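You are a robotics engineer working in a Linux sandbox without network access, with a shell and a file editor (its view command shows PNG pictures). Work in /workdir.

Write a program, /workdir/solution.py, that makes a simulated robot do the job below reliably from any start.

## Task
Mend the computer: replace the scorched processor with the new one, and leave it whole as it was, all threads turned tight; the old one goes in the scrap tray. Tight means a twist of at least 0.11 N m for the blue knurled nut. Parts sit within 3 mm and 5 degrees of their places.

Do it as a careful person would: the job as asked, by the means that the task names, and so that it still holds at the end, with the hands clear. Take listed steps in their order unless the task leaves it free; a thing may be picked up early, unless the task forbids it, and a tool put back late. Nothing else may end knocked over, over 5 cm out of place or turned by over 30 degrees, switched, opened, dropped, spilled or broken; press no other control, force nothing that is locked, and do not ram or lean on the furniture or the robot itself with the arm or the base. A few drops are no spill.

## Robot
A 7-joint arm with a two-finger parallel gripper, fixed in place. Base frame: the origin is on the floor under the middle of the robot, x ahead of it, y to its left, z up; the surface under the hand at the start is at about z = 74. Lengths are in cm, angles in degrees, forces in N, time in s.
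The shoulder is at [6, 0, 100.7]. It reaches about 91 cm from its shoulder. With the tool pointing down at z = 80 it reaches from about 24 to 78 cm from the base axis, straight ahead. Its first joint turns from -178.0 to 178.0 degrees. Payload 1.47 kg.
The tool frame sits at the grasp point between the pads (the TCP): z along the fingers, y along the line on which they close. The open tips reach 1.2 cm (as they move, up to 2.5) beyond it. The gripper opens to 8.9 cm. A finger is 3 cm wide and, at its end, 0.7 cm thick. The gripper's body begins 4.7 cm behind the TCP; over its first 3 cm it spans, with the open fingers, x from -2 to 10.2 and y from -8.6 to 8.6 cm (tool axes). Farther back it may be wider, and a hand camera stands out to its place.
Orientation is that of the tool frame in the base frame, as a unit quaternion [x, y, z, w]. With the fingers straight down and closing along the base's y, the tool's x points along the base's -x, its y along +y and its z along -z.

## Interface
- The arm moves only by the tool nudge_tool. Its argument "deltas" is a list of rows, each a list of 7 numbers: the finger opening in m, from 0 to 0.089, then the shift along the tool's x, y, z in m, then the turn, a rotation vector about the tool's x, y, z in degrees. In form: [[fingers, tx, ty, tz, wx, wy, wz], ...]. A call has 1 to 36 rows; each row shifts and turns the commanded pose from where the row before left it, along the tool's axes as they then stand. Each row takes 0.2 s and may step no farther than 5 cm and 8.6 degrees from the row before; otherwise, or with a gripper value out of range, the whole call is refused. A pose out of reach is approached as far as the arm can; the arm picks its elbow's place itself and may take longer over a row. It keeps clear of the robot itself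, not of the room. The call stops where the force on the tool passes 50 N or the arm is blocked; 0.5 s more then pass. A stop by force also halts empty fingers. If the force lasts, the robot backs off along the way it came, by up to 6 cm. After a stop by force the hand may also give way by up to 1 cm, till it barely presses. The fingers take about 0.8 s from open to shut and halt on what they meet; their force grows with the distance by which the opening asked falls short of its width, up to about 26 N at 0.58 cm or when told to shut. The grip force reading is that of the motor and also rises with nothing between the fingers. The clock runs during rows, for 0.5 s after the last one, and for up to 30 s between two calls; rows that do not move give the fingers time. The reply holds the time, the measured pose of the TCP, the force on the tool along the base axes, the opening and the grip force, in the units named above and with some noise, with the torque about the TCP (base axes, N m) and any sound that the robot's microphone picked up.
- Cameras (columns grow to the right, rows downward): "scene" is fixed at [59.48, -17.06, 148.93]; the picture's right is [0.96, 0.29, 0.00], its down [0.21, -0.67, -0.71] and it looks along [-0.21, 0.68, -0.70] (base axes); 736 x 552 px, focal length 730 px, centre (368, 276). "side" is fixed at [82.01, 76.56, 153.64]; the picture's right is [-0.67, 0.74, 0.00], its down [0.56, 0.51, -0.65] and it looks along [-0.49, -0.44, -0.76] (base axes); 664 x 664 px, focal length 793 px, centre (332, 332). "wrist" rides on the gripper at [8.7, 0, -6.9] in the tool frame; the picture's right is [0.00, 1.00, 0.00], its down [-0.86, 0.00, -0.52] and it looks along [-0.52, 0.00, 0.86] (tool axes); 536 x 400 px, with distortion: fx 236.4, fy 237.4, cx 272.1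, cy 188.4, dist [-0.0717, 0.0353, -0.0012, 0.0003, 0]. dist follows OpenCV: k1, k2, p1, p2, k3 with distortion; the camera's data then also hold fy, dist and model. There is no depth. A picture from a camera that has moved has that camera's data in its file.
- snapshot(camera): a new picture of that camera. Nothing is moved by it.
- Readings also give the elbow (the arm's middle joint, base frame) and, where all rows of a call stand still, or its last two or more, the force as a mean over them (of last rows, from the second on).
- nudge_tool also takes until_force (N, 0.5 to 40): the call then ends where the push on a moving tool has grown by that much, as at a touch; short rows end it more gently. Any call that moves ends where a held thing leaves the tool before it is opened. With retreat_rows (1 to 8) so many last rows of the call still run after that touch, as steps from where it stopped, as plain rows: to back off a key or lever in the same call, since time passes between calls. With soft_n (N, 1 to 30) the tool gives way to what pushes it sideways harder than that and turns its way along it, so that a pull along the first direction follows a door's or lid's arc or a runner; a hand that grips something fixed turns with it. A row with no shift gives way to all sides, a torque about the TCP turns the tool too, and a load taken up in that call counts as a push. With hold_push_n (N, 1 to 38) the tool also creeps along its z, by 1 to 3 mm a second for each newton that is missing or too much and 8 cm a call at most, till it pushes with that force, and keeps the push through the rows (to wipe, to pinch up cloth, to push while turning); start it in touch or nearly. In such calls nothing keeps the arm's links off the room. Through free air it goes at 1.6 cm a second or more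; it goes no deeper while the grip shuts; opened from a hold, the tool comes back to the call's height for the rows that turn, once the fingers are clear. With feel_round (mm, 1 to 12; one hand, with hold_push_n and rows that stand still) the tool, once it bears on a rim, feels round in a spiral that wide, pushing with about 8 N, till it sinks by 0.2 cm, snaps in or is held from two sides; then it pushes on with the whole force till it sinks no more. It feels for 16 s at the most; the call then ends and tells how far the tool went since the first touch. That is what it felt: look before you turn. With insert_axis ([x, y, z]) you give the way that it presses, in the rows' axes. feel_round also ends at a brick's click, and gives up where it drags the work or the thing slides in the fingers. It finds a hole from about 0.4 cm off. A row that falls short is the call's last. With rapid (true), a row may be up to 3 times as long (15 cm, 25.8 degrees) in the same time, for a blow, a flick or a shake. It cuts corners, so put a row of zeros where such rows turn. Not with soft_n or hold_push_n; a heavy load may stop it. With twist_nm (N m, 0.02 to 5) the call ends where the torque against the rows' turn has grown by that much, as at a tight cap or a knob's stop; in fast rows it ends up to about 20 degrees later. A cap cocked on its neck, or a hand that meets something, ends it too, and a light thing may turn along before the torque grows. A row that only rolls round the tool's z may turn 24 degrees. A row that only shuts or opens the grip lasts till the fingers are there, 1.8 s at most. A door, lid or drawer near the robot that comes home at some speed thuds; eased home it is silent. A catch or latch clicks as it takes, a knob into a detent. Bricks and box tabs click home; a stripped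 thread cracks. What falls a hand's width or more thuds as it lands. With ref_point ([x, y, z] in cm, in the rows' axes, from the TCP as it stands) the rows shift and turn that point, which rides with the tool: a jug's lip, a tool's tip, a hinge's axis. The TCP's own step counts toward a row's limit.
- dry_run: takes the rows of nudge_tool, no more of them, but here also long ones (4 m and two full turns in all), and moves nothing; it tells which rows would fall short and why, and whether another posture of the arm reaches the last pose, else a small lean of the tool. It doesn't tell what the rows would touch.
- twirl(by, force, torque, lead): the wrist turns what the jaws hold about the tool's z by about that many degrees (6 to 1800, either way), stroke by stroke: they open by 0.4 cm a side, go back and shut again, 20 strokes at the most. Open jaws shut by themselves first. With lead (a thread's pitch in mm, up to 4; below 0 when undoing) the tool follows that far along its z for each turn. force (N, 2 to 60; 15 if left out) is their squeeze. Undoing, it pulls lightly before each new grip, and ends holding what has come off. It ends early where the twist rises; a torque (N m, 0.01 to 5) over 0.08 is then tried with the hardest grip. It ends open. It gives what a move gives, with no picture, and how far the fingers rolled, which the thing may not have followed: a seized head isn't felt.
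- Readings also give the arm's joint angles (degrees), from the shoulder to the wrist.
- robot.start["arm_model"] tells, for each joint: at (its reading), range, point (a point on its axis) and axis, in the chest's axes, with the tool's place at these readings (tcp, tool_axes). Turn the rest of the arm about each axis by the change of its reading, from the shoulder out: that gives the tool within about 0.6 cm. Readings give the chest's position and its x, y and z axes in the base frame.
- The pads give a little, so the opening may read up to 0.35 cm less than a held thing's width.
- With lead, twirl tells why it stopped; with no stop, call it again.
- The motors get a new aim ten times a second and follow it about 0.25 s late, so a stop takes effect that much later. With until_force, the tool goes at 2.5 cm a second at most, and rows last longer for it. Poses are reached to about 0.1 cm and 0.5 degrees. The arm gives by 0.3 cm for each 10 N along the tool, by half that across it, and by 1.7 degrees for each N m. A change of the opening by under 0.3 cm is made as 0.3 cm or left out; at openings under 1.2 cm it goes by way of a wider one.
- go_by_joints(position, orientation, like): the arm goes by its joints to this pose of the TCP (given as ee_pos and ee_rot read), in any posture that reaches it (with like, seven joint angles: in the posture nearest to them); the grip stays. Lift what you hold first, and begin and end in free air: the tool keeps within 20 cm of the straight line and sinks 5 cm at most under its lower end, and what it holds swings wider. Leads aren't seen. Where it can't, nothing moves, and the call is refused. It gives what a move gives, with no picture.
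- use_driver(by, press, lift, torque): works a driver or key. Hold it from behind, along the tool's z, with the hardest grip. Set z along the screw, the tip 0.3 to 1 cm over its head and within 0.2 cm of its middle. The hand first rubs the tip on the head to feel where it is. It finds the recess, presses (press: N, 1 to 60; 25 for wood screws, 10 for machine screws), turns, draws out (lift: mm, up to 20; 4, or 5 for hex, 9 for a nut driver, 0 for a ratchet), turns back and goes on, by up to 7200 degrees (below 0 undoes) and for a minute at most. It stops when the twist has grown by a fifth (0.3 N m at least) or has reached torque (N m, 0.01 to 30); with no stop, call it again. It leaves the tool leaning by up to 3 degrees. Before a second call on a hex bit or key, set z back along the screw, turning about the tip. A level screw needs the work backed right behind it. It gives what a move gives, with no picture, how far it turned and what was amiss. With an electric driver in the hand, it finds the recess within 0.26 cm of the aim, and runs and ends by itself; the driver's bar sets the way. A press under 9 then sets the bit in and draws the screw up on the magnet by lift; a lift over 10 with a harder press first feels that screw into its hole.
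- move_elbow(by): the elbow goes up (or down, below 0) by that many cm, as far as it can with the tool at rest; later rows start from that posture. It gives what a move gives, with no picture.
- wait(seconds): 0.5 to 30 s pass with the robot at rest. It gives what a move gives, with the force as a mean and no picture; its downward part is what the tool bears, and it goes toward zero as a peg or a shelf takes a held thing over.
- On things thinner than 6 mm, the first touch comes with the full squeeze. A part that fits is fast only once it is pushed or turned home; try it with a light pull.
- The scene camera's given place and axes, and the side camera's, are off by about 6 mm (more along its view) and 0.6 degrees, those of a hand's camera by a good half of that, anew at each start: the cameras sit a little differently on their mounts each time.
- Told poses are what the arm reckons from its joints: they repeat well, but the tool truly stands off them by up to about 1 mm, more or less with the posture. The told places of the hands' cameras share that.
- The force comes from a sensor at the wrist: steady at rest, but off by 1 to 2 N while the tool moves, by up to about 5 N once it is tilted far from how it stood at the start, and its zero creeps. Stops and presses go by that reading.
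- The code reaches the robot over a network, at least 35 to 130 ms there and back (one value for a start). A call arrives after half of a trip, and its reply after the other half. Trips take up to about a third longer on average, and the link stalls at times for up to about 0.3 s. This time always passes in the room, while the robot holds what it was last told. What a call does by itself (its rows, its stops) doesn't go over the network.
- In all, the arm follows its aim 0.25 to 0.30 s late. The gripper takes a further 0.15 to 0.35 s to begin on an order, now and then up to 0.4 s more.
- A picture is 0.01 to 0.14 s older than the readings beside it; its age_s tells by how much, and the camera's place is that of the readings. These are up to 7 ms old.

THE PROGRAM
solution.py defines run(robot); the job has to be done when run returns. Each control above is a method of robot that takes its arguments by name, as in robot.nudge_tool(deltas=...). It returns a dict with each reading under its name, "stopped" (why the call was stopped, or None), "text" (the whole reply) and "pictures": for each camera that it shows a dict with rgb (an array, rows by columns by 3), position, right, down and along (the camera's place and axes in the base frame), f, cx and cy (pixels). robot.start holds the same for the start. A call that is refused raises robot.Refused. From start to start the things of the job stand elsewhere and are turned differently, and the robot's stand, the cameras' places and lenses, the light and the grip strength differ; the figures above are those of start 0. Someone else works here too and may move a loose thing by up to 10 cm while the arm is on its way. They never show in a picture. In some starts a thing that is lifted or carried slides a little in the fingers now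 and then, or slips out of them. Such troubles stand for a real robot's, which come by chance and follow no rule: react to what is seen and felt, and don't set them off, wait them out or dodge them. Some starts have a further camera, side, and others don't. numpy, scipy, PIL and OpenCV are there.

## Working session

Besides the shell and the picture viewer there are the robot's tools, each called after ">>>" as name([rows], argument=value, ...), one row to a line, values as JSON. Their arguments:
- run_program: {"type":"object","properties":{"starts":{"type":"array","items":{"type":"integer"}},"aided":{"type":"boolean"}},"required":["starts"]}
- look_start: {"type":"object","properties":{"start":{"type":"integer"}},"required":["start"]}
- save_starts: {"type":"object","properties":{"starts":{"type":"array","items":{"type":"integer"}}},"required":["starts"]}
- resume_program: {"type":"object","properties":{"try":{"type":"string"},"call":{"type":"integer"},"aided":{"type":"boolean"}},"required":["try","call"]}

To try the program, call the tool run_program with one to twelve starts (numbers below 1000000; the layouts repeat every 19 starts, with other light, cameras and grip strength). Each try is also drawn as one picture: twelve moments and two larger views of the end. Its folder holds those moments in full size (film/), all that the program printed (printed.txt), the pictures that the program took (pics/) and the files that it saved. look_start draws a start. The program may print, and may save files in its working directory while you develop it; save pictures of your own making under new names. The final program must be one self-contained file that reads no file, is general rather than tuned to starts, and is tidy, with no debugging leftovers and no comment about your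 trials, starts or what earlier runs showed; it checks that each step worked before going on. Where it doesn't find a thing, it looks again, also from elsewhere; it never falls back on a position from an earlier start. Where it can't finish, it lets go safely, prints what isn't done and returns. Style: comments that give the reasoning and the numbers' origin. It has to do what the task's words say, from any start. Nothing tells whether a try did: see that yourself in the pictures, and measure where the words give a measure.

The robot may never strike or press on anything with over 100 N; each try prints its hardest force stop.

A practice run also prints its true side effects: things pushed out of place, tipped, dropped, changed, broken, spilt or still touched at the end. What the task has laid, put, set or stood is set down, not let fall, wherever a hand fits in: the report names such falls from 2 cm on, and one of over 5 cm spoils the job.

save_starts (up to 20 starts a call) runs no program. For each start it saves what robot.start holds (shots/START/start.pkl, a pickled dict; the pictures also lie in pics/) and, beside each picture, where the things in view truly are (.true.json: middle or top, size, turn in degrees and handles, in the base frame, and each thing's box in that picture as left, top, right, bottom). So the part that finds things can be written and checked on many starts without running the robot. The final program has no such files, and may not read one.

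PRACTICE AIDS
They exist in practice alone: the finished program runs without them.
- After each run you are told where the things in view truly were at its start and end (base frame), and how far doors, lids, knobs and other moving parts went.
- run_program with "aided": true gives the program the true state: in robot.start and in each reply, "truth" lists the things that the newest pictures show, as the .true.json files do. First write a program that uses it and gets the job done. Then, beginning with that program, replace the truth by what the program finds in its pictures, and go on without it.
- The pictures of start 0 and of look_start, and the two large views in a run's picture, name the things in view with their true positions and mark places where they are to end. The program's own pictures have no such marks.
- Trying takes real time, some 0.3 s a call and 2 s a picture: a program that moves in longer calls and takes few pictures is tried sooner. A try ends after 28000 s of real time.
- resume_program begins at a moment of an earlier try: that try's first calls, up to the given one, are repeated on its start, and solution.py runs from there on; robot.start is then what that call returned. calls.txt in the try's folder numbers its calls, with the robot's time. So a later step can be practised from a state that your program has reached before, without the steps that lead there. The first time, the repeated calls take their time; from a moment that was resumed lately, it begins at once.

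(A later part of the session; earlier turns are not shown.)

```bash
cd /workdir && ls && wc -l src/*.py && cat build.sh && cat src/a_*.py
```

```text
build.sh
dev
pics
runs
shots
solution.py
src
src_bak_023
start0
v
  230 src/a_geometry.py
   90 src/b_models.py
  188 src/c_vision.py
  140 src/d_search.py
  253 src/e_arm.py
  243 src/f_parts.py
  304 src/g_bench.py
  383 src/h_job.py
 1831 total
#!/bin/bash
# build.sh            -> the clean program;  build.sh dev [extra.py] -> with logging hooks
cd /workdir; cat src/*.py > solution.py
[ "$1" = dev ] && cat dev/hooks.py >> solution.py
[ -n "$2" ] && cat dev/$2 >> solution.py
python3 -m py_compile solution.py && rm -rf __pycache__
"""Mend the computer: the scorched processor goes into the scrap tray, the new one into its socket.

The processor lies under a cooling block and a fan, which are threaded on two studs and held down by two knurled
nuts. So the nuts, the fan and the block are taken off and laid on the mat in front of the case, the processors are
changed, and all goes back in the opposite order. Last, the nuts are tightened by turns.

Each thing has a model made of coloured prisms. It is found by fitting that model to the colours and edges in the
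pictures, first from afar and then from close by with the wrist camera, which is trued up on the computer itself.
Before each step the bench is looked over, and the step is chosen by how things then lie. That is also how the job
goes on after a part has slipped out of the fingers or has been moved.

Lengths are in cm, angles in degrees, forces in N. A pose is a 4 x 4 matrix, in the base frame unless said otherwise.
"""
from collections import namedtuple
from contextlib import suppress
from functools import lru_cache
from itertools import islice

import cv2
import numpy as np
from scipy.optimize import least_squares
from scipy.spatial.transform import Rotation, Slerp

UP = np.array([0.0, 0.0, 1.0])


# ---------------------------------------------------------------- poses

def spin(vector):
    """Rotation matrix (or matrices) of a rotation vector in degrees."""
    return Rotation.from_rotvec(np.radians(np.asarray(vector, float))).as_matrix()


def spin_of(matrix):
    return np.degrees(Rotation.from_matrix(matrix).as_rotvec())


def pose(place=(0, 0, 0), axes=np.eye(3)):
    """4 x 4 pose; stacks of places or axes give a stack of poses."""
    place, axes = np.asarray(place, float), np.asarray(axes, float)
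    T = np.zeros(np.broadcast_shapes(place.shape[:-1], axes.shape[:-2]) + (4, 4))
    T[..., :3, :3], T[..., :3, 3], T[..., 3, 3] = axes, place, 1
    return T


def level(x, y, z, yaw=0.0):
    """Pose of something upright."""
    return pose((x, y, z), spin([0, 0, yaw]))


def step(six):
    """Pose of a small shift (cm) and turn (degrees)."""
    return pose(six[..., :3], spin(six[..., 3:]))


def inverse(T):
    return np.linalg.inv(T)


def apply(T, points):
    """Points (n x 3) as moved by one pose or by each of a stack of poses."""
    return np.asarray(points, float) @ np.swapaxes(T[..., :3, :3], -1, -2) + T[..., None, :3, 3]


def raised(T, by):
    return pose((0, 0, by)) @ T


def freedom(T, spread, axes=np.eye(3)):
    """The six steps by which T may be off: spread gives shifts along and turns about the axes."""
    return np.diag(spread) @ np.kron(np.eye(2), axes.T @ T[:3, :3])


def wrap(angle):
    return (angle + 180) % 360 - 180


def yaw_of(T):
    return np.degrees(np.arctan2(T[..., 1, 0], T[..., 0, 0]))


def tilt_of(T):
    return np.degrees(np.arccos(np.clip(T[..., 2, 2], -1, 1)))


def length(v):
    return np.linalg.norm(v, axis=-1)


def unit(v):
    return v / np.maximum(length(v), 1e-9)[..., None]


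def grid(us, vs):
    return np.stack(np.meshgrid(us, vs), -1).reshape(-1, 2)


TURNS = np.array([level(0, 0, 0, yaw) for yaw in range(0, 360, 10)])


# ---------------------------------------------------------------- shapes

class Prism:
    """A convex outline (anticlockwise) drawn out from z0 to z1.

    colours names the colour of the top, the sides and the underside, or one for all three; 'any' stands for
    mirroring metal and mixed colours. sharp tells which edges show well in a picture: 'all', 'top' or 'none'.
    """

    def __init__(self, outline, z0, z1, colours, sharp='all'):
        self.outline, self.z0, self.z1 = np.asarray(outline, float), z0, z1
        self.colours = colours.split() * (3 if ' ' not in colours else 1)
        self.sharp = sharp
        n = len(self.outline)
        self.low, self.high = np.c_[self.outline, [z0] * n], np.c_[self.outline, [z1] * n]
        sides = unit(np.cross(np.roll(self.low, -1, 0) - self.low, UP))
        self.normals = np.vstack([UP, -UP, sides])
        self.offsets = np.r_[z1, -z0, np.sum(sides * self.low, 1)]
        self.middle = (self.low + self.high).mean(0) / 2
        self.radius = length(self.low - self.middle).max()

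    def moved(self, u, z):
        return Prism(self.outline + (u, 0), self.z0 + z, self.z1 + z, ' '.join(self.colours), self.sharp)

    def outside(self, points):
        """How far the points lie outside (below 0: inside)."""
        return (points @ self.normals.T - self.offsets).max(-1)

    def edges(self):
        """Each edge's ends, the normals of its two faces, and whether it is rounded."""
        n = len(self.outline)
        for i in range(n if self.sharp != 'none' else 0):
            j, side = (i + 1) % n, self.normals[2 + i]
            yield self.high[i], self.high[j], UP, side, False
            if self.sharp == 'all':
                yield self.low[i], self.low[j], -UP, side, False
                yield self.low[j], self.high[j], side, self.normals[2 + j], n > 4

    def surface(self, spacing):
        """Points spread over the faces, with their normals, areas and colours."""
        def spread(a, b):
            count = max(1, round(abs(b - a) / spacing))
            return a + (b - a) * (np.arange(count) + 0.5) / count

        lo, hi = self.outline.min(0), self.outline.max(0)
        flat = np.array([(x, y, self.middle[2]) for x in spread(lo[0], hi[0]) for y in spread(lo[1], hi[1])])
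        flat = flat[self.outside(flat) < 0.01]
        area = cv2.contourArea(self.outline.astype(np.float32)) / len(flat)
        for x, y, _ in flat:
            yield (x, y, self.z1), UP, area, self.colours[0]
            yield (x, y, self.z0), -UP, area, self.colours[2]
        if self.z1 - self.z0 > 0.05:
            for a, b, normal in zip(self.outline, np.roll(self.outline, -1, 0), self.normals[2:]):
                side = length(b - a)
                cells = [(*(a + (b - a) * s / side), z) for s in spread(0, side) for z in spread(self.z0, self.z1)]
                for cell in cells:
                    yield cell, normal, side * (self.z1 - self.z0) / len(cells), self.colours[1]

    def shell(self, spacing):
        """Points all over the prism, its edges and corners too."""
        ring = np.vstack([np.linspace(a, b, int(np.ceil(length(b - a) / spacing)), endpoint=False)
                          for a, b in zip(self.outline, np.roll(self.outline, -1, 0))])
        heights = np.linspace(self.z0, self.z1, int(np.ceil((self.z1 - self.z0) / spacing)) + 1)
        ends = [at for at, normal, _, _ in self.surface(spacing) if normal[2]]
        return [(x, y, z) for z in heights for x, y in ring] + ends


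def box(u0, u1, v0, v1, z0, z1, colours, sharp='all'):
    (u0, u1), (v0, v1) = sorted((u0, u1)), sorted((v0, v1))
    return Prism([(u0, v0), (u1, v0), (u1, v1), (u0, v1)], z0, z1, colours, sharp)


def disc(u, v, radius, z0, z1, colours, sharp='all'):
    n = 16 if radius > 0.7 else 8
    angles = (np.arange(n) + 0.5) * 2 * np.pi / n
    radius /= np.cos(np.pi / n) ** (2 / 3)  # the chords then lie on the circle on average
    return Prism(np.c_[u + radius * np.cos(angles), v + radius * np.sin(angles)], z0, z1, colours, sharp)


class Shape:
    """A thing made of prisms, with the edges and the coloured skin that a camera can see."""

    def __init__(self, prisms, spacing=None):
        self.prisms = prisms
        self.corners = np.vstack([np.vstack([p.low, p.high]) for p in prisms])
        if spacing:
            self._cut_edges()
            self._spread_skin(spacing)

    def _cut_edges(self):
        """Edges are cut into pieces of up to 7 mm; pieces within another prism are no edges."""
        pieces = []
        for prism in self.prisms:
            for a, b, first, second, rounded in prism.edges():
                count = int(np.ceil(length(b - a) / 0.7))
                for k in range(count):
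                    middle = a + (b - a) * (k + 0.5) / count
                    if all(other.outside(middle) > (0.005 if other.colours == prism.colours else -0.005)
                           for other in self.prisms if other is not prism):
                        pieces.append((middle, (b - a) / count, first, second, rounded))
        self.edge_at, self.edge_along, self.edge_first, self.edge_second, self.edge_round = map(np.array, zip(*pieces))

    def _spread_skin(self, spacing):
        cells = [cell for prism in self.prisms for cell in prism.surface(spacing)]
        at, normal, area, colour = map(np.array, zip(*cells))
        bare = np.all([p.outside(at + 0.008 * normal) > 0 for p in self.prisms], 0)
        self.skin_at, self.skin_normal = at[bare], normal[bare]
        self.skin_area, self.skin_colour = area[bare], colour[bare]

    def outside(self, points):
        return np.min([prism.outside(points) for prism in self.prisms], 0)

    def shell(self):
        """Points all over the shape; on small prisms they lie too close for a stud to pass between them."""
        points = np.vstack([prism.shell(0.6 if prism.radius < 6 else 1.5) for prism in self.prisms])
        return points[self.outside(points) > -0.02]

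    def cast(self, origin, rays):
        """Distance along unit rays to the shape (inf for a miss), and the prism that is met."""
        depth, met = np.full(len(rays), np.inf), np.full(len(rays), -1)
        for k, prism in enumerate(self.prisms):
            to = prism.middle - origin
            near = np.flatnonzero(rays @ to >= np.sqrt(to @ to - prism.radius ** 2)
                                  if to @ to > prism.radius ** 2 else np.ones(len(rays)))
            slope = rays[near] @ prism.normals.T
            t = (prism.offsets - prism.normals @ origin) / np.where(slope == 0, 1e-12, slope)
            enter, leave = np.where(slope < 0, t, -np.inf).max(1), np.where(slope >= 0, t, np.inf).min(1)
            hit = (enter < leave) & (enter > 0) & (enter < depth[near])
            depth[near[hit]], met[near[hit]] = enter[hit], k
        return depth, met
```

```bash
cd /workdir && cat src/e_arm.py src/f_parts.py
```

```text
# ---------------------------------------------------------------- the arm

class Failed(Exception):
    """A step did not work; the text says which."""


def hanging(heading, lean=(0, 0, 0)):
    """Tool axes with the fingers down and the camera toward heading, then leant by a rotation vector."""
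    return spin(lean) @ spin(np.multiply.outer(heading, UP)) @ np.diag([1, -1, -1])


def attitude(T):
    """The heading and the lean of a tool pose, or of a stack of them."""
    lean = unit(np.cross(-UP, T[..., :3, 2])) * lean_of(T)[..., None]
    return yaw_of(spin(-lean) @ T[..., :3, :3]), lean


def lean_of(tool):
    return 180 - tilt_of(tool)


class Arm:
    """Moves in the base frame, made of nudge_tool's rows, and the newest readings."""

    def __init__(self, robot):
        self.robot, self.held_width = robot, None
        self._note(robot.start)
        self.asked = min(self.width, WIDE)
        model = robot.start['arm_model']
        shoulder, elbow, wrist, flange = np.array(model['point'], float)[[1, 3, 5, 6]]
        self.shoulder = shoulder + robot.start['chest position']
        self.span = length(elbow - shoulder) + length(wrist - elbow)
        self.wrist_back = (model['tcp'] - wrist) @ model['axis'][6]
        self.wrist_aside = length(np.cross(flange - wrist, model['axis'][6]))

    def _note(self, reply):
        self.pose = pose(reply['ee_pos'], Rotation.from_quat(reply['ee_rot']).as_matrix())
        self.width, self.roll, self.stopped = reply['grip_width'], reply['joint angles'][6], reply['stopped']
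        self.push, self.twist = reply['ft_force'][2], reply['wrist_torque'][2]

    @property
    def z(self):
        return self.pose[2, 3]

    def bearing(self, T):
        return np.degrees(np.arctan2(T[..., 1, 3] - self.shoulder[1], T[..., 0, 3] - self.shoulder[0]))

    def turn_to(self, T):
        """The change of heading that leads to T without passing the last joint's stop, and that joint's angle."""
        swing = wrap(self.bearing(T) - self.bearing(self.pose))
        roll = wrap(self.roll + swing - attitude(T)[0] + attitude(self.pose)[0])
        return self.roll + swing - roll, roll

    def wrist_at(self, T):
        """About where the arm's wrist is when the tool is at T."""
        inward = unit((self.shoulder - T[..., :3, 3]) * (1, 1, 0))
        aside = np.einsum('...ij,...j->...i', spin(attitude(T)[1]), inward)
        return T[..., :3, 3] - self.wrist_back * T[..., :3, 2] + self.wrist_aside * aside

    def reaches(self, T):
        """Whether the arm can hold T without being stretched, folded up or at the last joint's stop (175 degrees).

        The more the hand leans, the less well that joint's angle is foreseen.
        """
        wrist = self.wrist_at(T)
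        return ((length(wrist - self.shoulder) < self.span - 0.8) & (length((wrist - self.shoulder)[..., :2]) > 13)
                & (length(T[..., :2, 3]) > 26) & (np.abs(self.turn_to(T)[1]) < 160 - 0.4 * lean_of(T)))

    def run(self, steps, **options):
        """Make each step (a pose seen from the one before) in one row. Tells whether all were made.

        Fingers that close by more than their pads can give (0.35 cm) have lost what they held.
        """
        rows = [[self.asked / 100, *(S[:3, 3] / 100).tolist(), *spin_of(S[:3, :3]).tolist()] for S in steps]
        for k in range(0, len(rows), 36):
            try:
                self._note(self.robot.nudge_tool(deltas=rows[k:k + 36], **options))
            except self.robot.Refused as refusal:
                raise Failed(f'a move was refused: {refusal}') from refusal
            if self.held_width and (self.width < self.held_width - 0.35 or 'left the tool' in (self.stopped or '')):
                self.held_width = None
                raise Failed('a part slipped out of the fingers')
            if self.stopped:
                return False
        return True

    def rest(self):
        """Stand still for two rows, which gives a sharp picture and the force as a mean."""
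        self.run([np.eye(4)] * 2)

    def follow(self, poses, pace, **options):
        """Go through the poses at pace cm a row, turning by 7 degrees a row at most."""
        poses = np.array([self.pose, *poses])
        turns = Rotation.from_matrix(poses[:, :3, :3])
        shifts = length(np.diff(poses[:, :3, 3], axis=0))
        angles = np.degrees((turns[:-1].inv() * turns[1:]).magnitude())
        marks = np.r_[0, np.cumsum(np.maximum(shifts / pace, angles / 7) + 1e-6)]
        at = np.linspace(0, marks[-1], int(np.ceil(marks[-1])) + 1)
        places = np.array([np.interp(at, marks, c) for c in poses[:, :3, 3].T]).T
        path = pose(places, Slerp(marks, turns)(at).as_matrix())
        return self.run(inverse(path[:-1]) @ path[1:], **options)

    def shift(self, by, pace, **options):
        return self.follow([pose(by) @ self.pose], pace, **options)

    def settle(self, T, within):
        """Get to a pose close by: within so many cm across, four times that in height, and twelve times in degrees.

        The joints stick by about 0.5 mm and then let go, so that correcting all of an error overshoots.
        """
        self.follow([T], 0.8)
        for tries in range(12):
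            error = inverse(self.pose) @ T
            shift, turn = error[:3, 3], spin_of(error[:3, :3])
            if max(length((T - self.pose)[:2, 3]), length(shift) / 4, length(turn) / 12) < within + 0.002 * tries:
                return
            self.run([step(0.5 * np.r_[shift, turn])])

    def feel_to(self, z, pace=0.06, way=UP):
        """Go up or down to a height unless something is in the way. Tells whether it got there.

        The reading is off by up to 2 N in motion, so a touch is taken as 2.5 N and has to come twice at one height.
        """
        sign = np.sign(z - self.z)
        for _ in range(6):
            before = self.z
            if not self.shift((z - self.z) * way, pace, until_force=2.5) and sign * (self.z - before) < 0.12:
                return False
            if sign * (z - self.z) < 0.05 and not self.stopped:
                break
        return not self.stopped

    def feel_height(self, lowest):
        """The height at which the tool begins to bear on something below it, or None."""
        self.rest()
        free = self.push
        if not self.feel_to(lowest):
            for _ in range(8):
                self.rest()
                if self.push - free > 1.5:
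                    return self.z + (self.push - free) * 0.03  # the arm gives 0.3 cm for 10 N
                self.shift(-0.05 * UP, 1)
        return None

    def spin_by(self, angle, pace=24, **options):
        """Roll about the fingers' axis by up to pace degrees a row; above 0 is clockwise seen from above."""
        rows = max(1, int(np.ceil(abs(angle) / pace)))
        return self.run([level(0, 0, 0, angle / rows)] * rows, **options)

    def open(self, width):
        self.held_width = None
        if abs(width - self.asked) > 0.01:
            self.asked = width
            self.run([np.eye(4)])

    def shut_on(self, width):
        """Grip with the full force, which takes asking for 0.58 cm less. Tells whether a thing that wide is held."""
        self.open(max(width - 0.75, 0))
        if abs(self.width - width) > 0.35:  # the fingers may begin late
            self.rest()
        self.held_width = self.width if abs(self.width - width) <= 0.35 else None
        return self.held_width is not None


# ---------------------------------------------------------------- room to move

class Room:
    """A height map of the bench round the case, a metre square."""
    CELL, SIZE = 0.15, 667

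    def __init__(self, case, views):
        """The mat is free ground where a picture shows it. What falls may roll some way off its front and sides."""
        self.table, self.corner = case[2, 3], case[:2, 3] - self.CELL * self.SIZE / 2
        cells = np.arange(self.SIZE) * self.CELL
        points = np.c_[grid(cells, cells) + self.corner, np.full(self.SIZE ** 2, self.table)]
        green = np.max([sample(np.float32(view.layers['mat']), view.project(points)) for view in views], 0) > 0.4
        green = cv2.morphologyEx(np.uint8(green).reshape(self.SIZE, -1), cv2.MORPH_OPEN, np.ones((7, 7)))
        _, labels, stats, _ = cv2.connectedComponentsWithStats(green)
        if len(stats) < 2:
            raise Failed('the mat is not to be seen')
        self.mat = labels == 1 + np.argmax(stats[1:, cv2.CC_STAT_AREA])
        hull = cv2.convexHull(np.argwhere(self.mat)[:, ::-1].astype(np.int32))
        outline = cv2.approxPolyDP(hull, 4, True)[:, 0] * self.CELL + self.corner
        self.shape = Shape([Prism(outline, self.table - 0.1, self.table, 'mat')])
        self.beyond = cv2.fillConvexPoly(np.ones_like(green), hull, 0)
        self.behind = (apply(inverse(case), points)[:, 1] > 0).reshape(green.shape)
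        self.near = self.CELL * cv2.distanceTransform(self.beyond, cv2.DIST_L2, 5) < np.where(self.behind, 2, 8)
        self.heights = None

    def cell(self, points):
        return np.clip(np.rint((points[..., :2] - self.corner) / self.CELL), 0, self.SIZE - 1).astype(np.int32)

    def furnish(self, things):
        """Draw these things into the map, and the leaflet behind the mat: 27 cm high, leaning back 1 for 1.8."""
        heights = np.zeros(self.mat.shape, np.float32)
        prisms = [apply(T, np.vstack([p.low, p.high])) for shape, T in things for p in shape.prisms]
        for corners in sorted(prisms, key=lambda c: c[:, 2].max()):
            cv2.fillConvexPoly(heights, cv2.convexHull(self.cell(corners)), float(corners[:, 2].max()))
        off_mat = self.CELL * cv2.distanceTransform(self.beyond * (heights == 0), cv2.DIST_L2, 5)
        ground = self.table + self.behind * np.minimum(1.8 * off_mat, 27)
        self.heights = {0: np.maximum(heights, np.float32(ground))}
        return self

    def under(self, points, margin=0):
        """The greatest height within margin cm of each point."""
        if margin not in self.heights:
            size = 2 * round(margin / self.CELL) + 1
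            brush = cv2.getStructuringElement(cv2.MORPH_ELLIPSE, (size, size))
            self.heights[margin] = cv2.dilate(self.heights[0], brush)
        cell = self.cell(points)
        return self.heights[margin][cell[..., 1], cell[..., 0]]

    def clearance(self, points, margin):
        """How far a cloud of points (or each of a stack) stays above all that is within margin cm of it."""
        return np.min(points[..., 2] - self.under(points, margin), -1)

    def on_mat(self, points):
        cell = self.cell(points)
        return self.mat[cell[..., 1], cell[..., 0]]

    def near_mat(self, points):
        cell = self.cell(points)
        return self.near[cell[..., 1], cell[..., 0]]

    def route(self, arm, goal, points, margin, low):
        """Tool poses that lead to goal and keep the points (in the tool frame) margin cm off everything.

        It begins and ends with upright legs. A low route hugs the ground and goes round what is tall,
        so that a part has not far to fall.
        """
        start, (heading, lean) = arm.pose, attitude(arm.pose)
        s = np.linspace(0, 1, 49)
        axes = hanging(heading + s * arm.turn_to(goal)[0], lean + np.outer(s, attitude(goal)[1] - lean))
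        cloud = np.float32(points @ np.swapaxes(axes, 1, 2))
        a, b = start[:3, 3], goal[:3, 3]
        detours = [end + 8 * way for end in (a, b) for way in TURNS[::3, :3, 0]] if low else []
        best = np.inf, None
        for via in [(a + b) / 2] + detours:
            marks = np.cumsum([0, length((via - a)[:2]) + 1e-6, length((b - via)[:2]) + 1e-6])
            along = s * marks[-1]
            track = np.c_[[np.interp(along, marks, [a[k], via[k], b[k]]) for k in (0, 1)] + [0 * s]].T
            z = margin - self.clearance(cloud + np.float32(track[:, None]), margin)
            z = np.maximum(z, np.r_[a[2], 0 * s[2:], b[2]] if low else a[2] + s * (b[2] - a[2]))
            z = np.minimum(np.maximum.accumulate(z), np.maximum.accumulate(z[::-1])[::-1])  # no dips on the way
            z = np.max(z - 2.5 * np.abs(along[:, None] - along), 1)  # no steeper than the lagging arm follows
            track[:, 2] = z
            way = np.vstack([a, track, b])
            cost = length(np.diff(way, axis=0)) @ (1 + 0.3 * (way[1:, 2] - min(a[2], b[2])))  # length, dearer aloft
            cost += 100 * np.mean(~arm.reaches(pose(track, axes)))
            best = min(best, (cost, track), key=lambda pair: pair[0])
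        return [*pose(best[1], axes), goal]


# ---------------------------------------------------------------- parts and ways to hold them

GAP = 1.0  # by which the open fingers are wider than a part
STEEPEST = 60  # lean of the hand at which the wrist comes near the table

# The tool's pose in a part's frame, the width that the fingers meet there, and the
# part's pose over a level floor when it is let go again. usual: it serves to put the part in.
Hold = namedtuple('Hold', 'tool width rest usual')


class Thing:
    """Something on the bench. While it is lost, its pose tells where it was last, if anywhere.

    A fit shows it if its colour and share reach the least values, which lie well under those of a clear view.
    """

    def __init__(self, name, shape, least_colour, least_share):
        self.name, self.shape, self.pose, self.lost = name, shape, None, True
        self.least_colour, self.least_share = least_colour, least_share
        self.home = False  # whether it has been left on a seat in the case
        self.just_found = False  # whether it has been looked at from all sides for the present step

    def tidied(self, T, frame):
        """Of the poses that look the same as T, the one to go by."""
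        return T

    def shows_in(self, fit):
        return fit.colour >= self.least_colour and fit.share >= self.least_share

    def covers(self, T):
        """Whether a pose lies over this thing's outline."""
        return bool(np.all(np.abs((inverse(self.pose) @ T)[:2, 3]) < self.shape.corners.max(0)[:2]))

    def lose(self, why):
        """The mishap to raise when the thing has to be found anew."""
        self.lost = True
        return Failed(f'the {self.name} {why}')


class Part(Thing):
    """A part that is taken out or put in.

    body: half the size of what the fingers can grip. tool: the usual grasp, which also serves half a turn round.
    seat: its place in the case. entry: how far above that it first meets the studs or the socket's posts.
    inside: a height above the seat that it cannot get down to unless it has entered.
    spot: where it waits on the mat, seen from the case; the spots leave room for the fingers between the parts.
    """

    def __init__(self, name, shape, body, tool, seat, entry, inside, spot):
        super().__init__(name, shape, 0.03, 0.4)
        self.body, self.points = np.array(body), shape.shell()
        self.usual = TURNS[::18] @ tool
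        self.seat, self.entry, self.inside, self.spot = seat, entry, inside, spot
        # It lies still when upright, on either side, and upside down.
        u, v, z = body
        self.rests = np.array([pose((v if roll % 180 else z) * UP, spin([roll, 0, 0])) for roll in (0, 90, -90, 180)])
        self.layings = self.rests  # those of them in which it may be laid down
        # Each way for the fingers to close: axes with y along it, the width, and the face for a pad, in x and z.
        self.closings = [(np.eye(3), 2 * v, (-u, -z), (u, z)), (spin([0, 0, 90]), 2 * u, (-v, -z), (v, z)),
                         (spin([90, 0, 0]), 2 * z, (-u, -v), (u, v))]
        self.hold = None  # how it is held
        self.grasp_seen = None  # and what the camera made of that

    def tidied(self, T, frame):
        """A two-eared part is taken to have turned as little as may be."""
        if self.shape in (FAN, BLOCK) and self.pose is not None and T[:3, 0] @ self.pose[:3, 0] < 0:
            return T @ TURNS[18]
        return T

    def is_likely(self, fit):
        """Whether a close fit is better than one to the bare bench's clutter."""
        return fit.colour > 0.15 and fit.score > 1.3

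    def is_surely(self, fit):
        """Whether it is better than any look-alike's. A processor has good ones: the ports and the block's top."""
        return fit.colour > 0.25 and fit.score > (2.0 if self.seat is CHIP_SEAT else 1.55)

    def random_grasps(self, T, rng, count=40000):
        """For each way to close: tool poses that come from above to the part at T and put enough of a pad on it.

        With them come the width, and a cost for how little of the pad bears (4 square cm are plenty) and how far
        off the part's middle. A pad is 2.8 cm wide and 3.5 long.
        """
        for axes, width, low, high in self.closings:
            down = -(T[:3, :3] @ axes)[2]
            if abs(down[1]) > 0.72:  # one finger would have to go beneath the part
                continue
            face, area = grid(*np.linspace(low, high, 21)[1::2].T), np.prod(np.subtract(high, low))
            across, depth = rng.uniform(-1, 1, (2, count)) * (length(face).max() + [[1.2], [0.5]])
            pitch = np.degrees(np.arctan2(down[0], down[2])) + rng.uniform(-STEEPEST, STEEPEST, count)
            turn = spin(np.outer(pitch, [0, 1, 0])) @ spin(np.outer(rng.choice([0, 180], count), UP))
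            x, z = np.moveaxis(face @ turn[:, ::2, ::2], -1, 0)
            padded = (np.abs(x - across[:, None]) < 1.4) & (z < depth[:, None] - 0.05) & (z > depth[:, None] - 3.5)
            bearing, lever = area * padded.mean(1), length(padded @ face) / np.maximum(padded.sum(1), 1)
            tools = pose(axes=axes @ turn) @ pose(np.c_[across, 0 * depth, depth - fingertip(width)])
            enough = bearing > max(0.17, 0.08 * area)
            cost = 2 - 2 * np.sqrt(np.minimum(bearing / min(area, 4), 1)) + 0.15 * lever
            yield tools[enough], width, cost[enough]


class Nut(Part):
    """In the usual grasp the fingertips end 3 mm above the fan. The pads bear on a strip of the round head."""

    def __init__(self, side):
        super().__init__('blue nut', NUT, body=(1.28, 1.28, 0.75), tool=pose((0, 0, 2.0), hanging(180)),
                         seat=NUT_SEATS[side], entry=1.05, inside=0.72, spot=((-2.5, 2.5)[side], -18))
        self.closings = [(T[:3, :3], 2.56, (-0.4, -0.2), (0.4, 0.73)) for T in TURNS[:18:3]]
        self.closings += [(spin([90, 0, 0]), 1.5, (-0.5, -0.5), (0.5, 0.5))]

    def tidied(self, T, frame):
        """Its u is the level axis to turn it upright about; upside down, one that leans the hand along the mat."""
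        axis = T[:3, 2]
        u = np.cross(UP, axis) if abs(axis[2]) < 0.98 else frame[:3, int(axis[2] < 0)]
        u = unit(u - (u @ axis) * axis)
        return pose(T[:3, 3], np.c_[u, np.cross(axis, u), axis])


def fan():
    """The fingers close on the two sides that have no ear, over most of their height."""
    return Part('fan', FAN, body=(2.5, 2.5, 0.9), tool=pose((0, 0, 1.68), hanging(180)),
                seat=FAN_SEAT, entry=1.5, inside=0.9, spot=(-7.5, -14.5))


def block():
    """It is gripped like the fan. Its ears are at its foot, so it slides 6 cm along the studs."""
    return Part('cooling block', BLOCK, body=(2.5, 2.5, 1.7), tool=pose((0, 0, 1.08), hanging(180)),
                seat=BLOCK_SEAT, entry=6.0, inside=5.4, spot=(7.5, -14.5))


def chip(name, shape):
    """The gap between the socket's posts is narrower than a finger, so the hand leans by 15 degrees and
    dips one corner of each fingertip into it: to half way down the chip's side, clear of the socket below."""
    axes = hanging(180) @ spin([0, 15, 0])
    tool = pose((0.85, 0, -0.17) - axes @ (-1.5, 0, fingertip(4.0)), axes)
    return Part(name, shape, body=(2.0, 2.0, 0.275), tool=tool, seat=CHIP_SEAT, entry=0.27, inside=0.08, spot=(0, -14))


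def way_out(tool):
    """The steepest way up that slides the open fingers along what is between them, scaled to rise by 1."""
    way = UP - tool[2, 1] * tool[:3, 1]
    return way / way[2]


class Planner:
    """Chooses how to take a part and where to lay it, in a room furnished with all else."""

    def __init__(self, arm, room, part, rng):
        self.arm, self.room, self.part, self.rng = arm, room, part, rng

    def hand_fits(self, T, tool, width, margin):
        """Whether the open hand can come to the part lying at T, and leave again, margin cm off all else."""
        at = T @ tool
        poses = pose(np.outer([0, 0.7, 1.5, 2.5, 3.5, 4.5], way_out(at))) @ at
        wrist = self.arm.wrist_at(at) + TURNS[::4, :3, 0] * 4 - 9 * UP  # its housing, with room to swing
        return (self.room.clearance(apply(poses, hand_points(round(width + GAP, 1))), margin).min() > 0.03
                and self.room.clearance(wrist, margin) > 0)

    def slides_off(self, T, hold):
        """Whether the fingers miss the rest of the part lying at T, such as its ears."""
        at = T @ hold.tool
        poses = pose(np.outer([0, 1, 2, 3, 4.5], way_out(at))) @ at
        points = apply(inverse(poses) @ T, self.part.points)
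        return (hand_shape(round(hold.width + GAP, 1)).outside(points).min() > 0.15
                and hand_shape(round(hold.width + 0.5, 1)).outside(points[0]).min() > 0.15)

    def usual_hold(self, T, heading):
        """The usual hold with the camera most nearly toward a heading, or None if the part lies badly for it."""
        part, width = self.part, 2 * self.part.body[1]
        for tool in part.usual[np.argsort(np.abs(wrap(attitude(T @ part.usual)[0] - heading)))]:
            if tilt_of(T) < 2 and self.arm.reaches(T @ tool) and self.hand_fits(T, tool, width, 0.15):
                return Hold(tool, width, part.rests[0], True)
        return None

    def any_hold(self, T):
        """The best hold on a part that has fallen, to lay it down as nearly upright as one move can; or None.

        The hand can turn a part by about a quarter turn, so one that is upside down goes by way of its side.
        Where a fingertip would reach the floor first, the part is let go up to 1.2 cm above it.
        """
        part, options = self.part, []
        for tools, width, cost in part.random_grasps(T, self.rng):
            corners, up = hand_shape(round(width + GAP, 1)).corners, T @ tools
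            fit = (lean_of(up) < STEEPEST) & self.arm.reaches(up)
            fit[fit] = self.room.clearance(apply(up[fit], corners), 0.15) > 0.08
            tools, cost = tools[fit], cost[fit] + 0.5 * (lean_of(up[fit]) / STEEPEST) ** 2
            for rest in part.layings:
                down = rest @ tools
                fall = np.maximum(0.1 - apply(down, corners)[..., 2].min(1, initial=0.1), 0)
                total = cost + tilt_of(rest) / 30 + fall + 0.5 * (lean_of(down) / STEEPEST) ** 2
                for k in np.flatnonzero((lean_of(down) < STEEPEST) & (np.abs(down[:, 2, 1]) < 0.05) & (fall < 1.2)):
                    hold = Hold(tools[k], width, rest, False)
                    options += [(total[k], hold, 0.45), (total[k] + 0.5, hold, 0.15)]  # a tight squeeze costs more
        for _, hold, margin in sorted(options, key=lambda option: option[0]):
            if (self.hand_fits(T, hold.tool, hold.width, margin)
                    and self.slides_off(T, hold) and self.slides_off(hold.rest, hold)):
                return hold
        return None

    def free_spots(self, spots, floor, yaw):
        """Poses at which to let the held part go, roomy ones first: for each turn from yaw, the first good spot."""
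        part, room, hold = self.part, self.room, self.part.hold
        tips = apply(hold.rest @ hold.tool, hand_shape(round(hold.width + GAP, 1)).corners)[:, 2].min()
        for margin in (0.9, 0.3) if tilt_of(hold.rest) < 2 else (3.0, 0.9, 0.3):
            for turn in sorted(range(-150, 181, 30), key=abs):
                poses = pose(spots + (floor + max(0.05 - tips, 0)) * UP, spin([0, 0, yaw + turn])) @ hold.rest
                poses = poses[self.arm.reaches(poses @ hold.tool)]
                poses = poses[room.under(apply(poses, part.points), margin).max(1) < floor + 0.05]
                if floor == room.table:
                    poses = poses[room.on_mat(apply(poses, part.shape.corners)).all(1)]
                yield from islice((T for T in poses if self.hand_fits(T, hold.tool, hold.width, min(margin, 0.9))), 1)

    def leads_on(self, T):
        """Whether a part that is let go at T can be taken up again: by the usual hold, or to turn it more upright."""
        T = raised(T, -self.room.clearance(apply(T, self.part.shape.corners), 0))
        if tilt_of(T) < 2:
            return self.usual_hold(T, 0) is not None
        hold = self.any_hold(T)
        return hold is not None and tilt_of(hold.rest) < tilt_of(T) - 45

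    def shove(self, T):
        """A push that brings a part from where it is hemmed in to the most open place, or None.

        Gives the shut hand's pose before the push, and the push. A little chance keeps a failed one from recurring.
        """
        room, options = self.room, []
        points, hand = apply(T, self.part.points), hand_points(0)
        sunk = min(room.clearance(points, 0), 0) - 0.05
        for heading in range(0, 360, 15):
            axes = hanging(heading)
            across, along = ((points - T[:3, 3]) @ axes)[:, :2].T
            start = pose(T[:3, 3] + (along[np.abs(across) < 1.7].min() - 1.0) * axes[:, 1], axes)
            for far in (2, 4, 6, 9):
                way = pose(np.outer(np.linspace(0, far, 4 * far), axes[:, 1]))
                tool = raised(start, 0.12 - room.clearance(apply(way @ start, hand), 0.15).min())
                bites = points[np.abs(across) < 1.5, 2].max() - tool[2, 3] + fingertip(0)
                track = apply(way, points)
                if (bites > 0.2 and self.arm.reaches(way @ tool).all() and room.near_mat(track[-1]).all()
                        and room.clearance(track, 0).min() > sunk):
                    space = sum(room.clearance(track[-1], margin) > sunk for margin in (0.6, 1.2, 2.1, 3.0))
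                    options.append((space - 0.1 * far + self.rng.random(), tool, far * axes[:, 1]))
        return max(options, key=lambda option: option[0])[1:] if options else None
```

```bash
cd /workdir && cat src/g_bench.py
```

```text
# ---------------------------------------------------------------- the bench

TABLE = 74.0  # as told; it is felt more exactly before any work
HIGH = 16  # above the table the TCP is clear of all on the mat, even of a part that stands on end in the case


class Bench:
    """Where the things are, and how to get about among them."""

    def __init__(self, robot):
        self.robot, self.arm = robot, Arm(robot)
        self.cameras = {name: told_camera(picture) for name, picture in robot.start['pictures'].items()}
        self.mount = inverse(self.arm.pose) @ self.cameras.pop('wrist')
        self.case, self.tray = Thing('case', CASE, 0.0, 0.5), Thing('scrap tray', TRAY, 0.35, 0.22)
        self.carrier = Thing('carrier', CARRIER, 0.0, 0.4)
        self.nuts, self.fan, self.block = [Nut(0), Nut(1)], fan(), block()
        self.old, self.new = chip('scorched processor', SCORCHED), chip('new processor', CHIP)
        self.old.layings = self.old.rests[[0, 3]]  # in the tray it may lie either way up
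        self.parts = [*self.nuts, self.fan, self.block, self.old, self.new]
        self.things = [self.case, self.tray, self.carrier, *self.parts]
        self.frame = None  # the case's first pose, which is square to the mat
        self.room = self.held = None

    # ------------------------------------------------------------ moving

    def known(self, *but):
        return [(thing.shape, thing.pose) for thing in self.things if not thing.lost and thing not in but]

    def hand(self):
        """Points all over the hand and what it holds."""
        points = hand_points(round(self.arm.width, 1))
        return np.vstack([points, apply(inverse(self.held.hold.tool), self.held.points)]) if self.held else points

    def go(self, goal):
        """Take the hand to a pose, clear of all that is known.

        A part may slide down in the fingers, so with one the move ends at a touch (6 N do not yet shift the case)
        and is then tried higher up.
        """
        if self.room is None:  # nothing is known yet, but the hand stays above all that is on the bench
            s = np.linspace(0, 1, 25)
            axes = hanging(attitude(self.arm.pose)[0] + s * self.arm.turn_to(goal)[0])
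            self.arm.follow(pose(self.arm.pose[:3, 3] + np.outer(s, (goal - self.arm.pose)[:3, 3]), axes), 2.5)
        elif self.held:
            room = self.room.furnish(self.known(self.held))
            for margin in (1.1, 2.2, 3.3):
                if self.arm.follow(room.route(self.arm, goal, self.hand(), margin, low=True), 1.3, until_force=6):
                    break
        else:
            room = self.room.furnish(self.known())
            self.arm.follow(room.route(self.arm, goal, self.hand(), 1.5, low=False), 2.5)
        if length((goal - self.arm.pose)[:3, 3]) > 0.7:
            raise Failed('the hand did not get to its place')

    def rise(self):
        self.arm.shift(max(TABLE + HIGH - self.arm.z, 0) * UP, 1.5, until_force=10)

    def above(self, point, z, heading):
        """A pose for looking down on a point: higher if need be, and moved out or in if the arm cannot hold it."""
        inward = unit((self.arm.shoulder - point) * (1, 1, 0))
        poses = pose(np.r_[point[:2], z] + np.outer([0, -3, -6, *range(2, 30, 2), -9, -12], inward), hanging(heading))
        if self.room:
            clearance = self.room.furnish(self.known()).clearance(apply(poses, self.hand()), 1.5)
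            poses[:, 2, 3] += np.maximum(1.6 - clearance, 0)
        return poses[np.argmax(self.arm.reaches(poses))]

    @property
    def headings(self):
        """Camera to the case's left, behind it, and to its right. In front it would be at the last joint's stop."""
        return yaw_of(self.frame) + np.array([180, 90, 0])

    # ------------------------------------------------------------ seeing

    def picture(self, camera='wrist'):
        """The hand camera's pose is taken from the tool's, which its own told place strays from by up to 1 mm."""
        if camera != 'wrist':
            return View(self.robot.snapshot(camera=camera)['pictures'][camera], self.cameras[camera])
        self.arm.rest()
        tool = self.arm.pose
        if self.held:
            self.held.pose = tool @ inverse(self.held.hold.tool)
        return View(self.robot.snapshot(camera=camera)['pictures'][camera], tool @ self.mount, tool, self.arm.width)

    def clear_view(self):
        """Empty fingers hide least when they are wide open."""
        if not self.held:
            self.arm.open(WIDE)

    def views_of(self, point, z):
        """Pictures from three sides, beginning with the side that the camera is nearer to."""
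        self.clear_view()
        first, last = (abs(self.arm.turn_to(pose(point, hanging(heading)))[0]) for heading in self.headings[::2])
        views = []
        for heading in self.headings[::1 if first < last else -1]:
            self.go(self.above(point, z, heading))
            views.append(self.picture())
        return views

    def overview(self):
        """The whole mat from 28 cm up, which is above the leaflet."""
        self.go(self.above(self.frame[:3, 3], self.frame[2, 3] + 28, self.headings[1]))
        self.clear_view()
        return self.picture()

    def evidence(self, thing, views):
        others = self.known(thing) + [(self.room.shape, pose())]
        return [Evidence(view, thing.shape, others) for view in views]

    def note(self, thing, T):
        """Note where a thing is; what lies in or on it has gone along."""
        if thing.pose is not None and thing not in self.parts:
            for part in self.parts:
                if part.pose is not None and part is not self.held and thing.covers(part.pose):
                    part.pose = T @ inverse(thing.pose) @ part.pose
        thing.pose, thing.lost = thing.tidied(T, self.frame), False

    def look(self, thing, views, spread=(0.3, 0.3, 0, 0, 0, 3)):
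        """Bring a thing's pose up to date. Tells whether it was seen about where it should be."""
        fit = Fit(self.evidence(thing, views), thing.pose, freedom(thing.pose, spread))
        if thing.shows_in(fit):
            self.note(thing, fit.pose)
        return thing.shows_in(fit)

    def has_moved(self, thing, view):
        """Whether a picture shows a thing somewhere else, or its place empty. One that is hidden has not moved."""
        evidence = self.evidence(thing, [view])
        fit = Fit(evidence, thing.pose, freedom(thing.pose, (0.6, 0.6, 0, 0, 0, 4)))
        if thing.shows_in(fit):
            return length((fit.pose - thing.pose)[:3, 3]) > 0.6
        return evidence[0].colour(thing.pose[None])[0] < -0.1

    def check_bench(self):
        """Look over the bench, and find whatever has fallen or has been moved."""
        view = self.overview()
        for thing in self.things:
            thing.just_found = thing.lost or (not thing.home and self.has_moved(thing, view))
            if thing.just_found:
                self.find(thing)

    # ------------------------------------------------------------ searching

    @staticmethod
    def places(centre, radius, spacing):
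        offsets = grid(*[np.arange(-radius, radius + 0.1, spacing)] * 2)
        offsets = offsets[length(offsets) <= radius]
        return np.c_[offsets + centre[:2], np.zeros(len(offsets))]

    def haunts(self, thing, centre, radius):
        """Where a thing's middle may be: on the mat or near it, and a part also on top of the other things."""
        room, places = self.room.furnish(self.known(thing)), self.places(centre, radius, 0.8)
        places = places[room.near_mat(places)]
        places[:, 2] = room.under(places) + thing.body[2] if thing in self.parts else room.table + 1
        return places

    def search(self, thing, views, centre, radius):
        """The best fit of a thing at a point or round it: upright, and a part also tumbled or propped up."""
        evidence, places = self.evidence(thing, views), self.haunts(thing, centre, radius)
        likely = likely_places(evidence, places, 3) + [places[np.argmin(length((places - centre)[:, :2]))]]
        if thing not in self.parts:
            return hunt(evidence, likely, raised(TURNS, -1), (0.7, 0.7, 0, 0, 0, 4), 4)[0]
        fits = hunt(evidence, likely, TURNS, (0.7, 0.7, 0.1, 1, 1, 4), 4)
        props = self.room.under(places, 3)  # a part's middle can be high only where there is something to lean on
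        places = np.vstack([(places + by * UP)[places[:, 2] + by < props + 3] for by in (0, 1.5, 3.5, 6)])
        turns = (TURNS[:, None] @ pose(axes=thing.rests[:, :3, :3])).reshape(-1, 4, 4)
        fits += hunt(evidence, likely_places(evidence, places, 3) + likely[-1:], turns, (0.7, 0.7, 0.8, 15, 15, 6), 10)
        return max(fits, key=lambda fit: fit.score + 0.5 * self.can_lie(thing, fit.pose))

    def can_lie(self, part, T):
        """Whether a part at T would rest on something with its core not sunk into it, give or take a fit's error."""
        def gaps(points):
            return np.min([shape.outside(apply(inverse(at) @ T, points)) for shape, at in self.known(part)]
                          + [apply(T, points)[:, 2] - self.room.table], 0)

        return gaps(part.points).min() < 0.5 and np.mean(gaps(0.7 * part.points) < -0.1) < 0.2

    def leads(self, thing):
        """Where to look for a thing: where it was last, where its colours show from afar, then all over the mat."""
        if thing is self.new and thing.pose is None:
            thing.pose = raised(self.carrier.pose, 2.08)  # it comes on the carrier's foam
        if thing.pose is not None:
            yield thing.pose[:3, 3]
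        for look in (self.overview, lambda: self.picture('scene')):
            yield from likely_places(self.evidence(thing, [look()]), self.haunts(thing, self.frame[:3, 3], 42), 2)
        yield from apply(self.frame, [(u, v, 0) for v in (-13, 5) for u in (-20, 0, 20)])

    def find(self, thing):
        """Follow the leads till a close look leaves no doubt; else take the likeliest of what they led to.

        At each lead the search is 14 cm wide, for a thing may have been moved by 10.
        """
        thing.lost, fits, tried = True, [], []
        for point in self.leads(thing):
            if any(length((point - other)[:2]) < 3 for other in tried):
                continue
            tried.append(point)
            fit = self.search(thing, self.views_of(point, self.room.table + HIGH), point, 14)
            if thing.shows_in(fit):
                fit = self.examine(thing, fit.pose, self.close_views(thing, fit.pose))
            if thing.shows_in(fit) and thing not in self.parts:
                self.note(thing, fit.pose)
                return
            if thing.shows_in(fit) and thing.is_likely(fit) and self.can_lie(thing, fit.pose):
                fits.append(fit)
                if thing.is_surely(fit):
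                    break
        if not fits:
            raise Failed(f'the {thing.name} was not found')
        self.note(thing, self.laid_flat(thing, max(fits, key=lambda fit: fit.score).pose))

    def close_views(self, thing, T):
        return self.views_of(T[:3, 3], apply(T, thing.shape.corners)[:, 2].max() + 6)

    def examine(self, thing, T, views):
        """The best fit near T. A part is also tried upside down and by quarter turns, which look much alike."""
        evidence = self.evidence(thing, views)
        if thing not in self.parts:
            return Fit(evidence, T, freedom(T, (0.3, 0.3, 0, 0, 0, 2)))
        variants = [T @ turn @ pose(axes=spin([roll, 0, 0])) for roll in (0, 180) for turn in TURNS[::9]]
        fits = [Fit(evidence, variant, freedom(variant, (0.3, 0.3, 0.3, 5, 5, 5))) for variant in variants]
        return max(fits, key=lambda fit: fit.score)

    def laid_flat(self, part, T):
        """A part's pose, set right if it is within the pictures' error of lying flat on what is under it."""
        room = self.room.furnish(self.known(part))
        rest = part.rests[np.argmax(part.rests[:, 2, :3] @ T[2, :3])]
        off = T @ inverse(rest)
        flat = level(*T[:2, 3], room.under(T[:3, 3]), yaw_of(off)) @ rest
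        if tilt_of(off) < 7 and abs(flat[2, 3] - T[2, 3]) < 0.25 and room.clearance(apply(flat, part.points), 0) > -0.1:
            return flat
        return T

    # ------------------------------------------------------------ the first look

    def first_views(self):
        """Pictures in which the computer may show: the fixed cameras', then the hand's from all along the bench."""
        for camera in self.cameras:
            yield self.picture(camera)
        for bearing in self.arm.bearing(self.arm.pose) + np.array([0, -30, -60, 30, 60]):
            self.go(pose(apply(level(*self.arm.shoulder[:2], TABLE, bearing), [(48, 0, 34)])[0], hanging(bearing)))
            yield self.picture()

    def spot_computer(self, view):
        """The computer's pose if a picture shows it anywhere within reach, else None.

        It is nearly square, so the first hunt tells its place, and a second one there which way it faces.
        """
        places = self.places(self.arm.shoulder, 80, 1.5) + (TABLE + 2.5) * UP
        evidence, spread = [Evidence(view, COMPUTER, [])], (1, 1, 0.3, 0, 0, 4)
        fit = hunt(evidence, likely_places(evidence, places, 4), raised(TURNS, -2.5), spread, 6)[0]
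        fit = max(fit, *hunt(evidence, [fit.pose[:3, 3]], TURNS, spread, 6), key=lambda fit: fit.score)
        return fit.pose if fit.share > 0.6 and fit.outline > 0.5 else None

    def meet_computer(self):
        """Find the computer, and use it to true up the wrist camera. Gives the pictures, the first from high up."""
        for view in self.first_views():
            self.frame = self.spot_computer(view)
            if self.frame is None:
                continue
            views, seen_at = [], []
            for u, v, z, side in ((0, 0, 28, 1), (5, 0, 15, 2), (0, -4, 16, 1), (-6, 0, 15, 0)):
                self.go(self.above(apply(self.frame, [(u, v, 0)])[0], self.frame[2, 3] + z, self.headings[side]))
                views.append(self.picture())
                steps = freedom(self.frame, (0.7, 0.7, 0.5, 0.7, 0.7, 1.5))  # as far as the cameras may be off
                fit = Fit([Evidence(views[-1], COMPUTER, [])], self.frame, steps)
                if fit.share < 0.55:
                    break
                seen_at.append(fit.pose)
                self.frame = level(*fit.pose[:3, 3], yaw_of(fit.pose))
            else:
                self.frame = calibrate(views, COMPUTER, seen_at)[1]
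                self.mount, self.frame = calibrate(views, COMPUTER, seen_at, self.feel_table())
                for view in views:
                    view.camera = view.tool @ self.mount
                return views
        raise Failed('the computer was not found')

    def feel_table(self):
        """The table's height as the arm reckons it: fingertips 1.4 cm apart first bear on a nut 9.9 cm above it."""
        top = self.frame @ NUT_SEATS[0] @ pose((0, 0, 0.75 + fingertip(1.4)), hanging(180))
        self.arm.open(1.4)
        self.arm.follow([raised(top, 1.2)], 1.5)
        z = self.arm.feel_height(top[2, 3] - 1.2)
        self.arm.shift(3 * UP, 1.5)
        if z is None:
            raise Failed('the nut was not felt')
        return z - fingertip(1.4) - 9.9

    def survey(self):
        """Get to know the bench. The computer also trues up the scene camera."""
        views = self.meet_computer()
        self.note(self.case, self.frame)
        for part in self.parts[:-1]:
            self.note(part, self.frame @ part.seat)
            part.home = True
        scene = self.picture('scene')
        fit = Fit([Evidence(scene, COMPUTER, [])], self.frame, freedom(self.frame, (1, 1, 0.3, 0.3, 0.3, 1)))
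        self.cameras['scene'] = scene.camera = self.frame @ inverse(fit.pose) @ scene.camera
        self.room = Room(self.frame, views + [scene])
        for thing in (self.tray, self.carrier):
            fit = self.search(thing, views[:1], self.frame[:3, 3], 40)
            if thing.shows_in(fit):
                self.note(thing, fit.pose)
```

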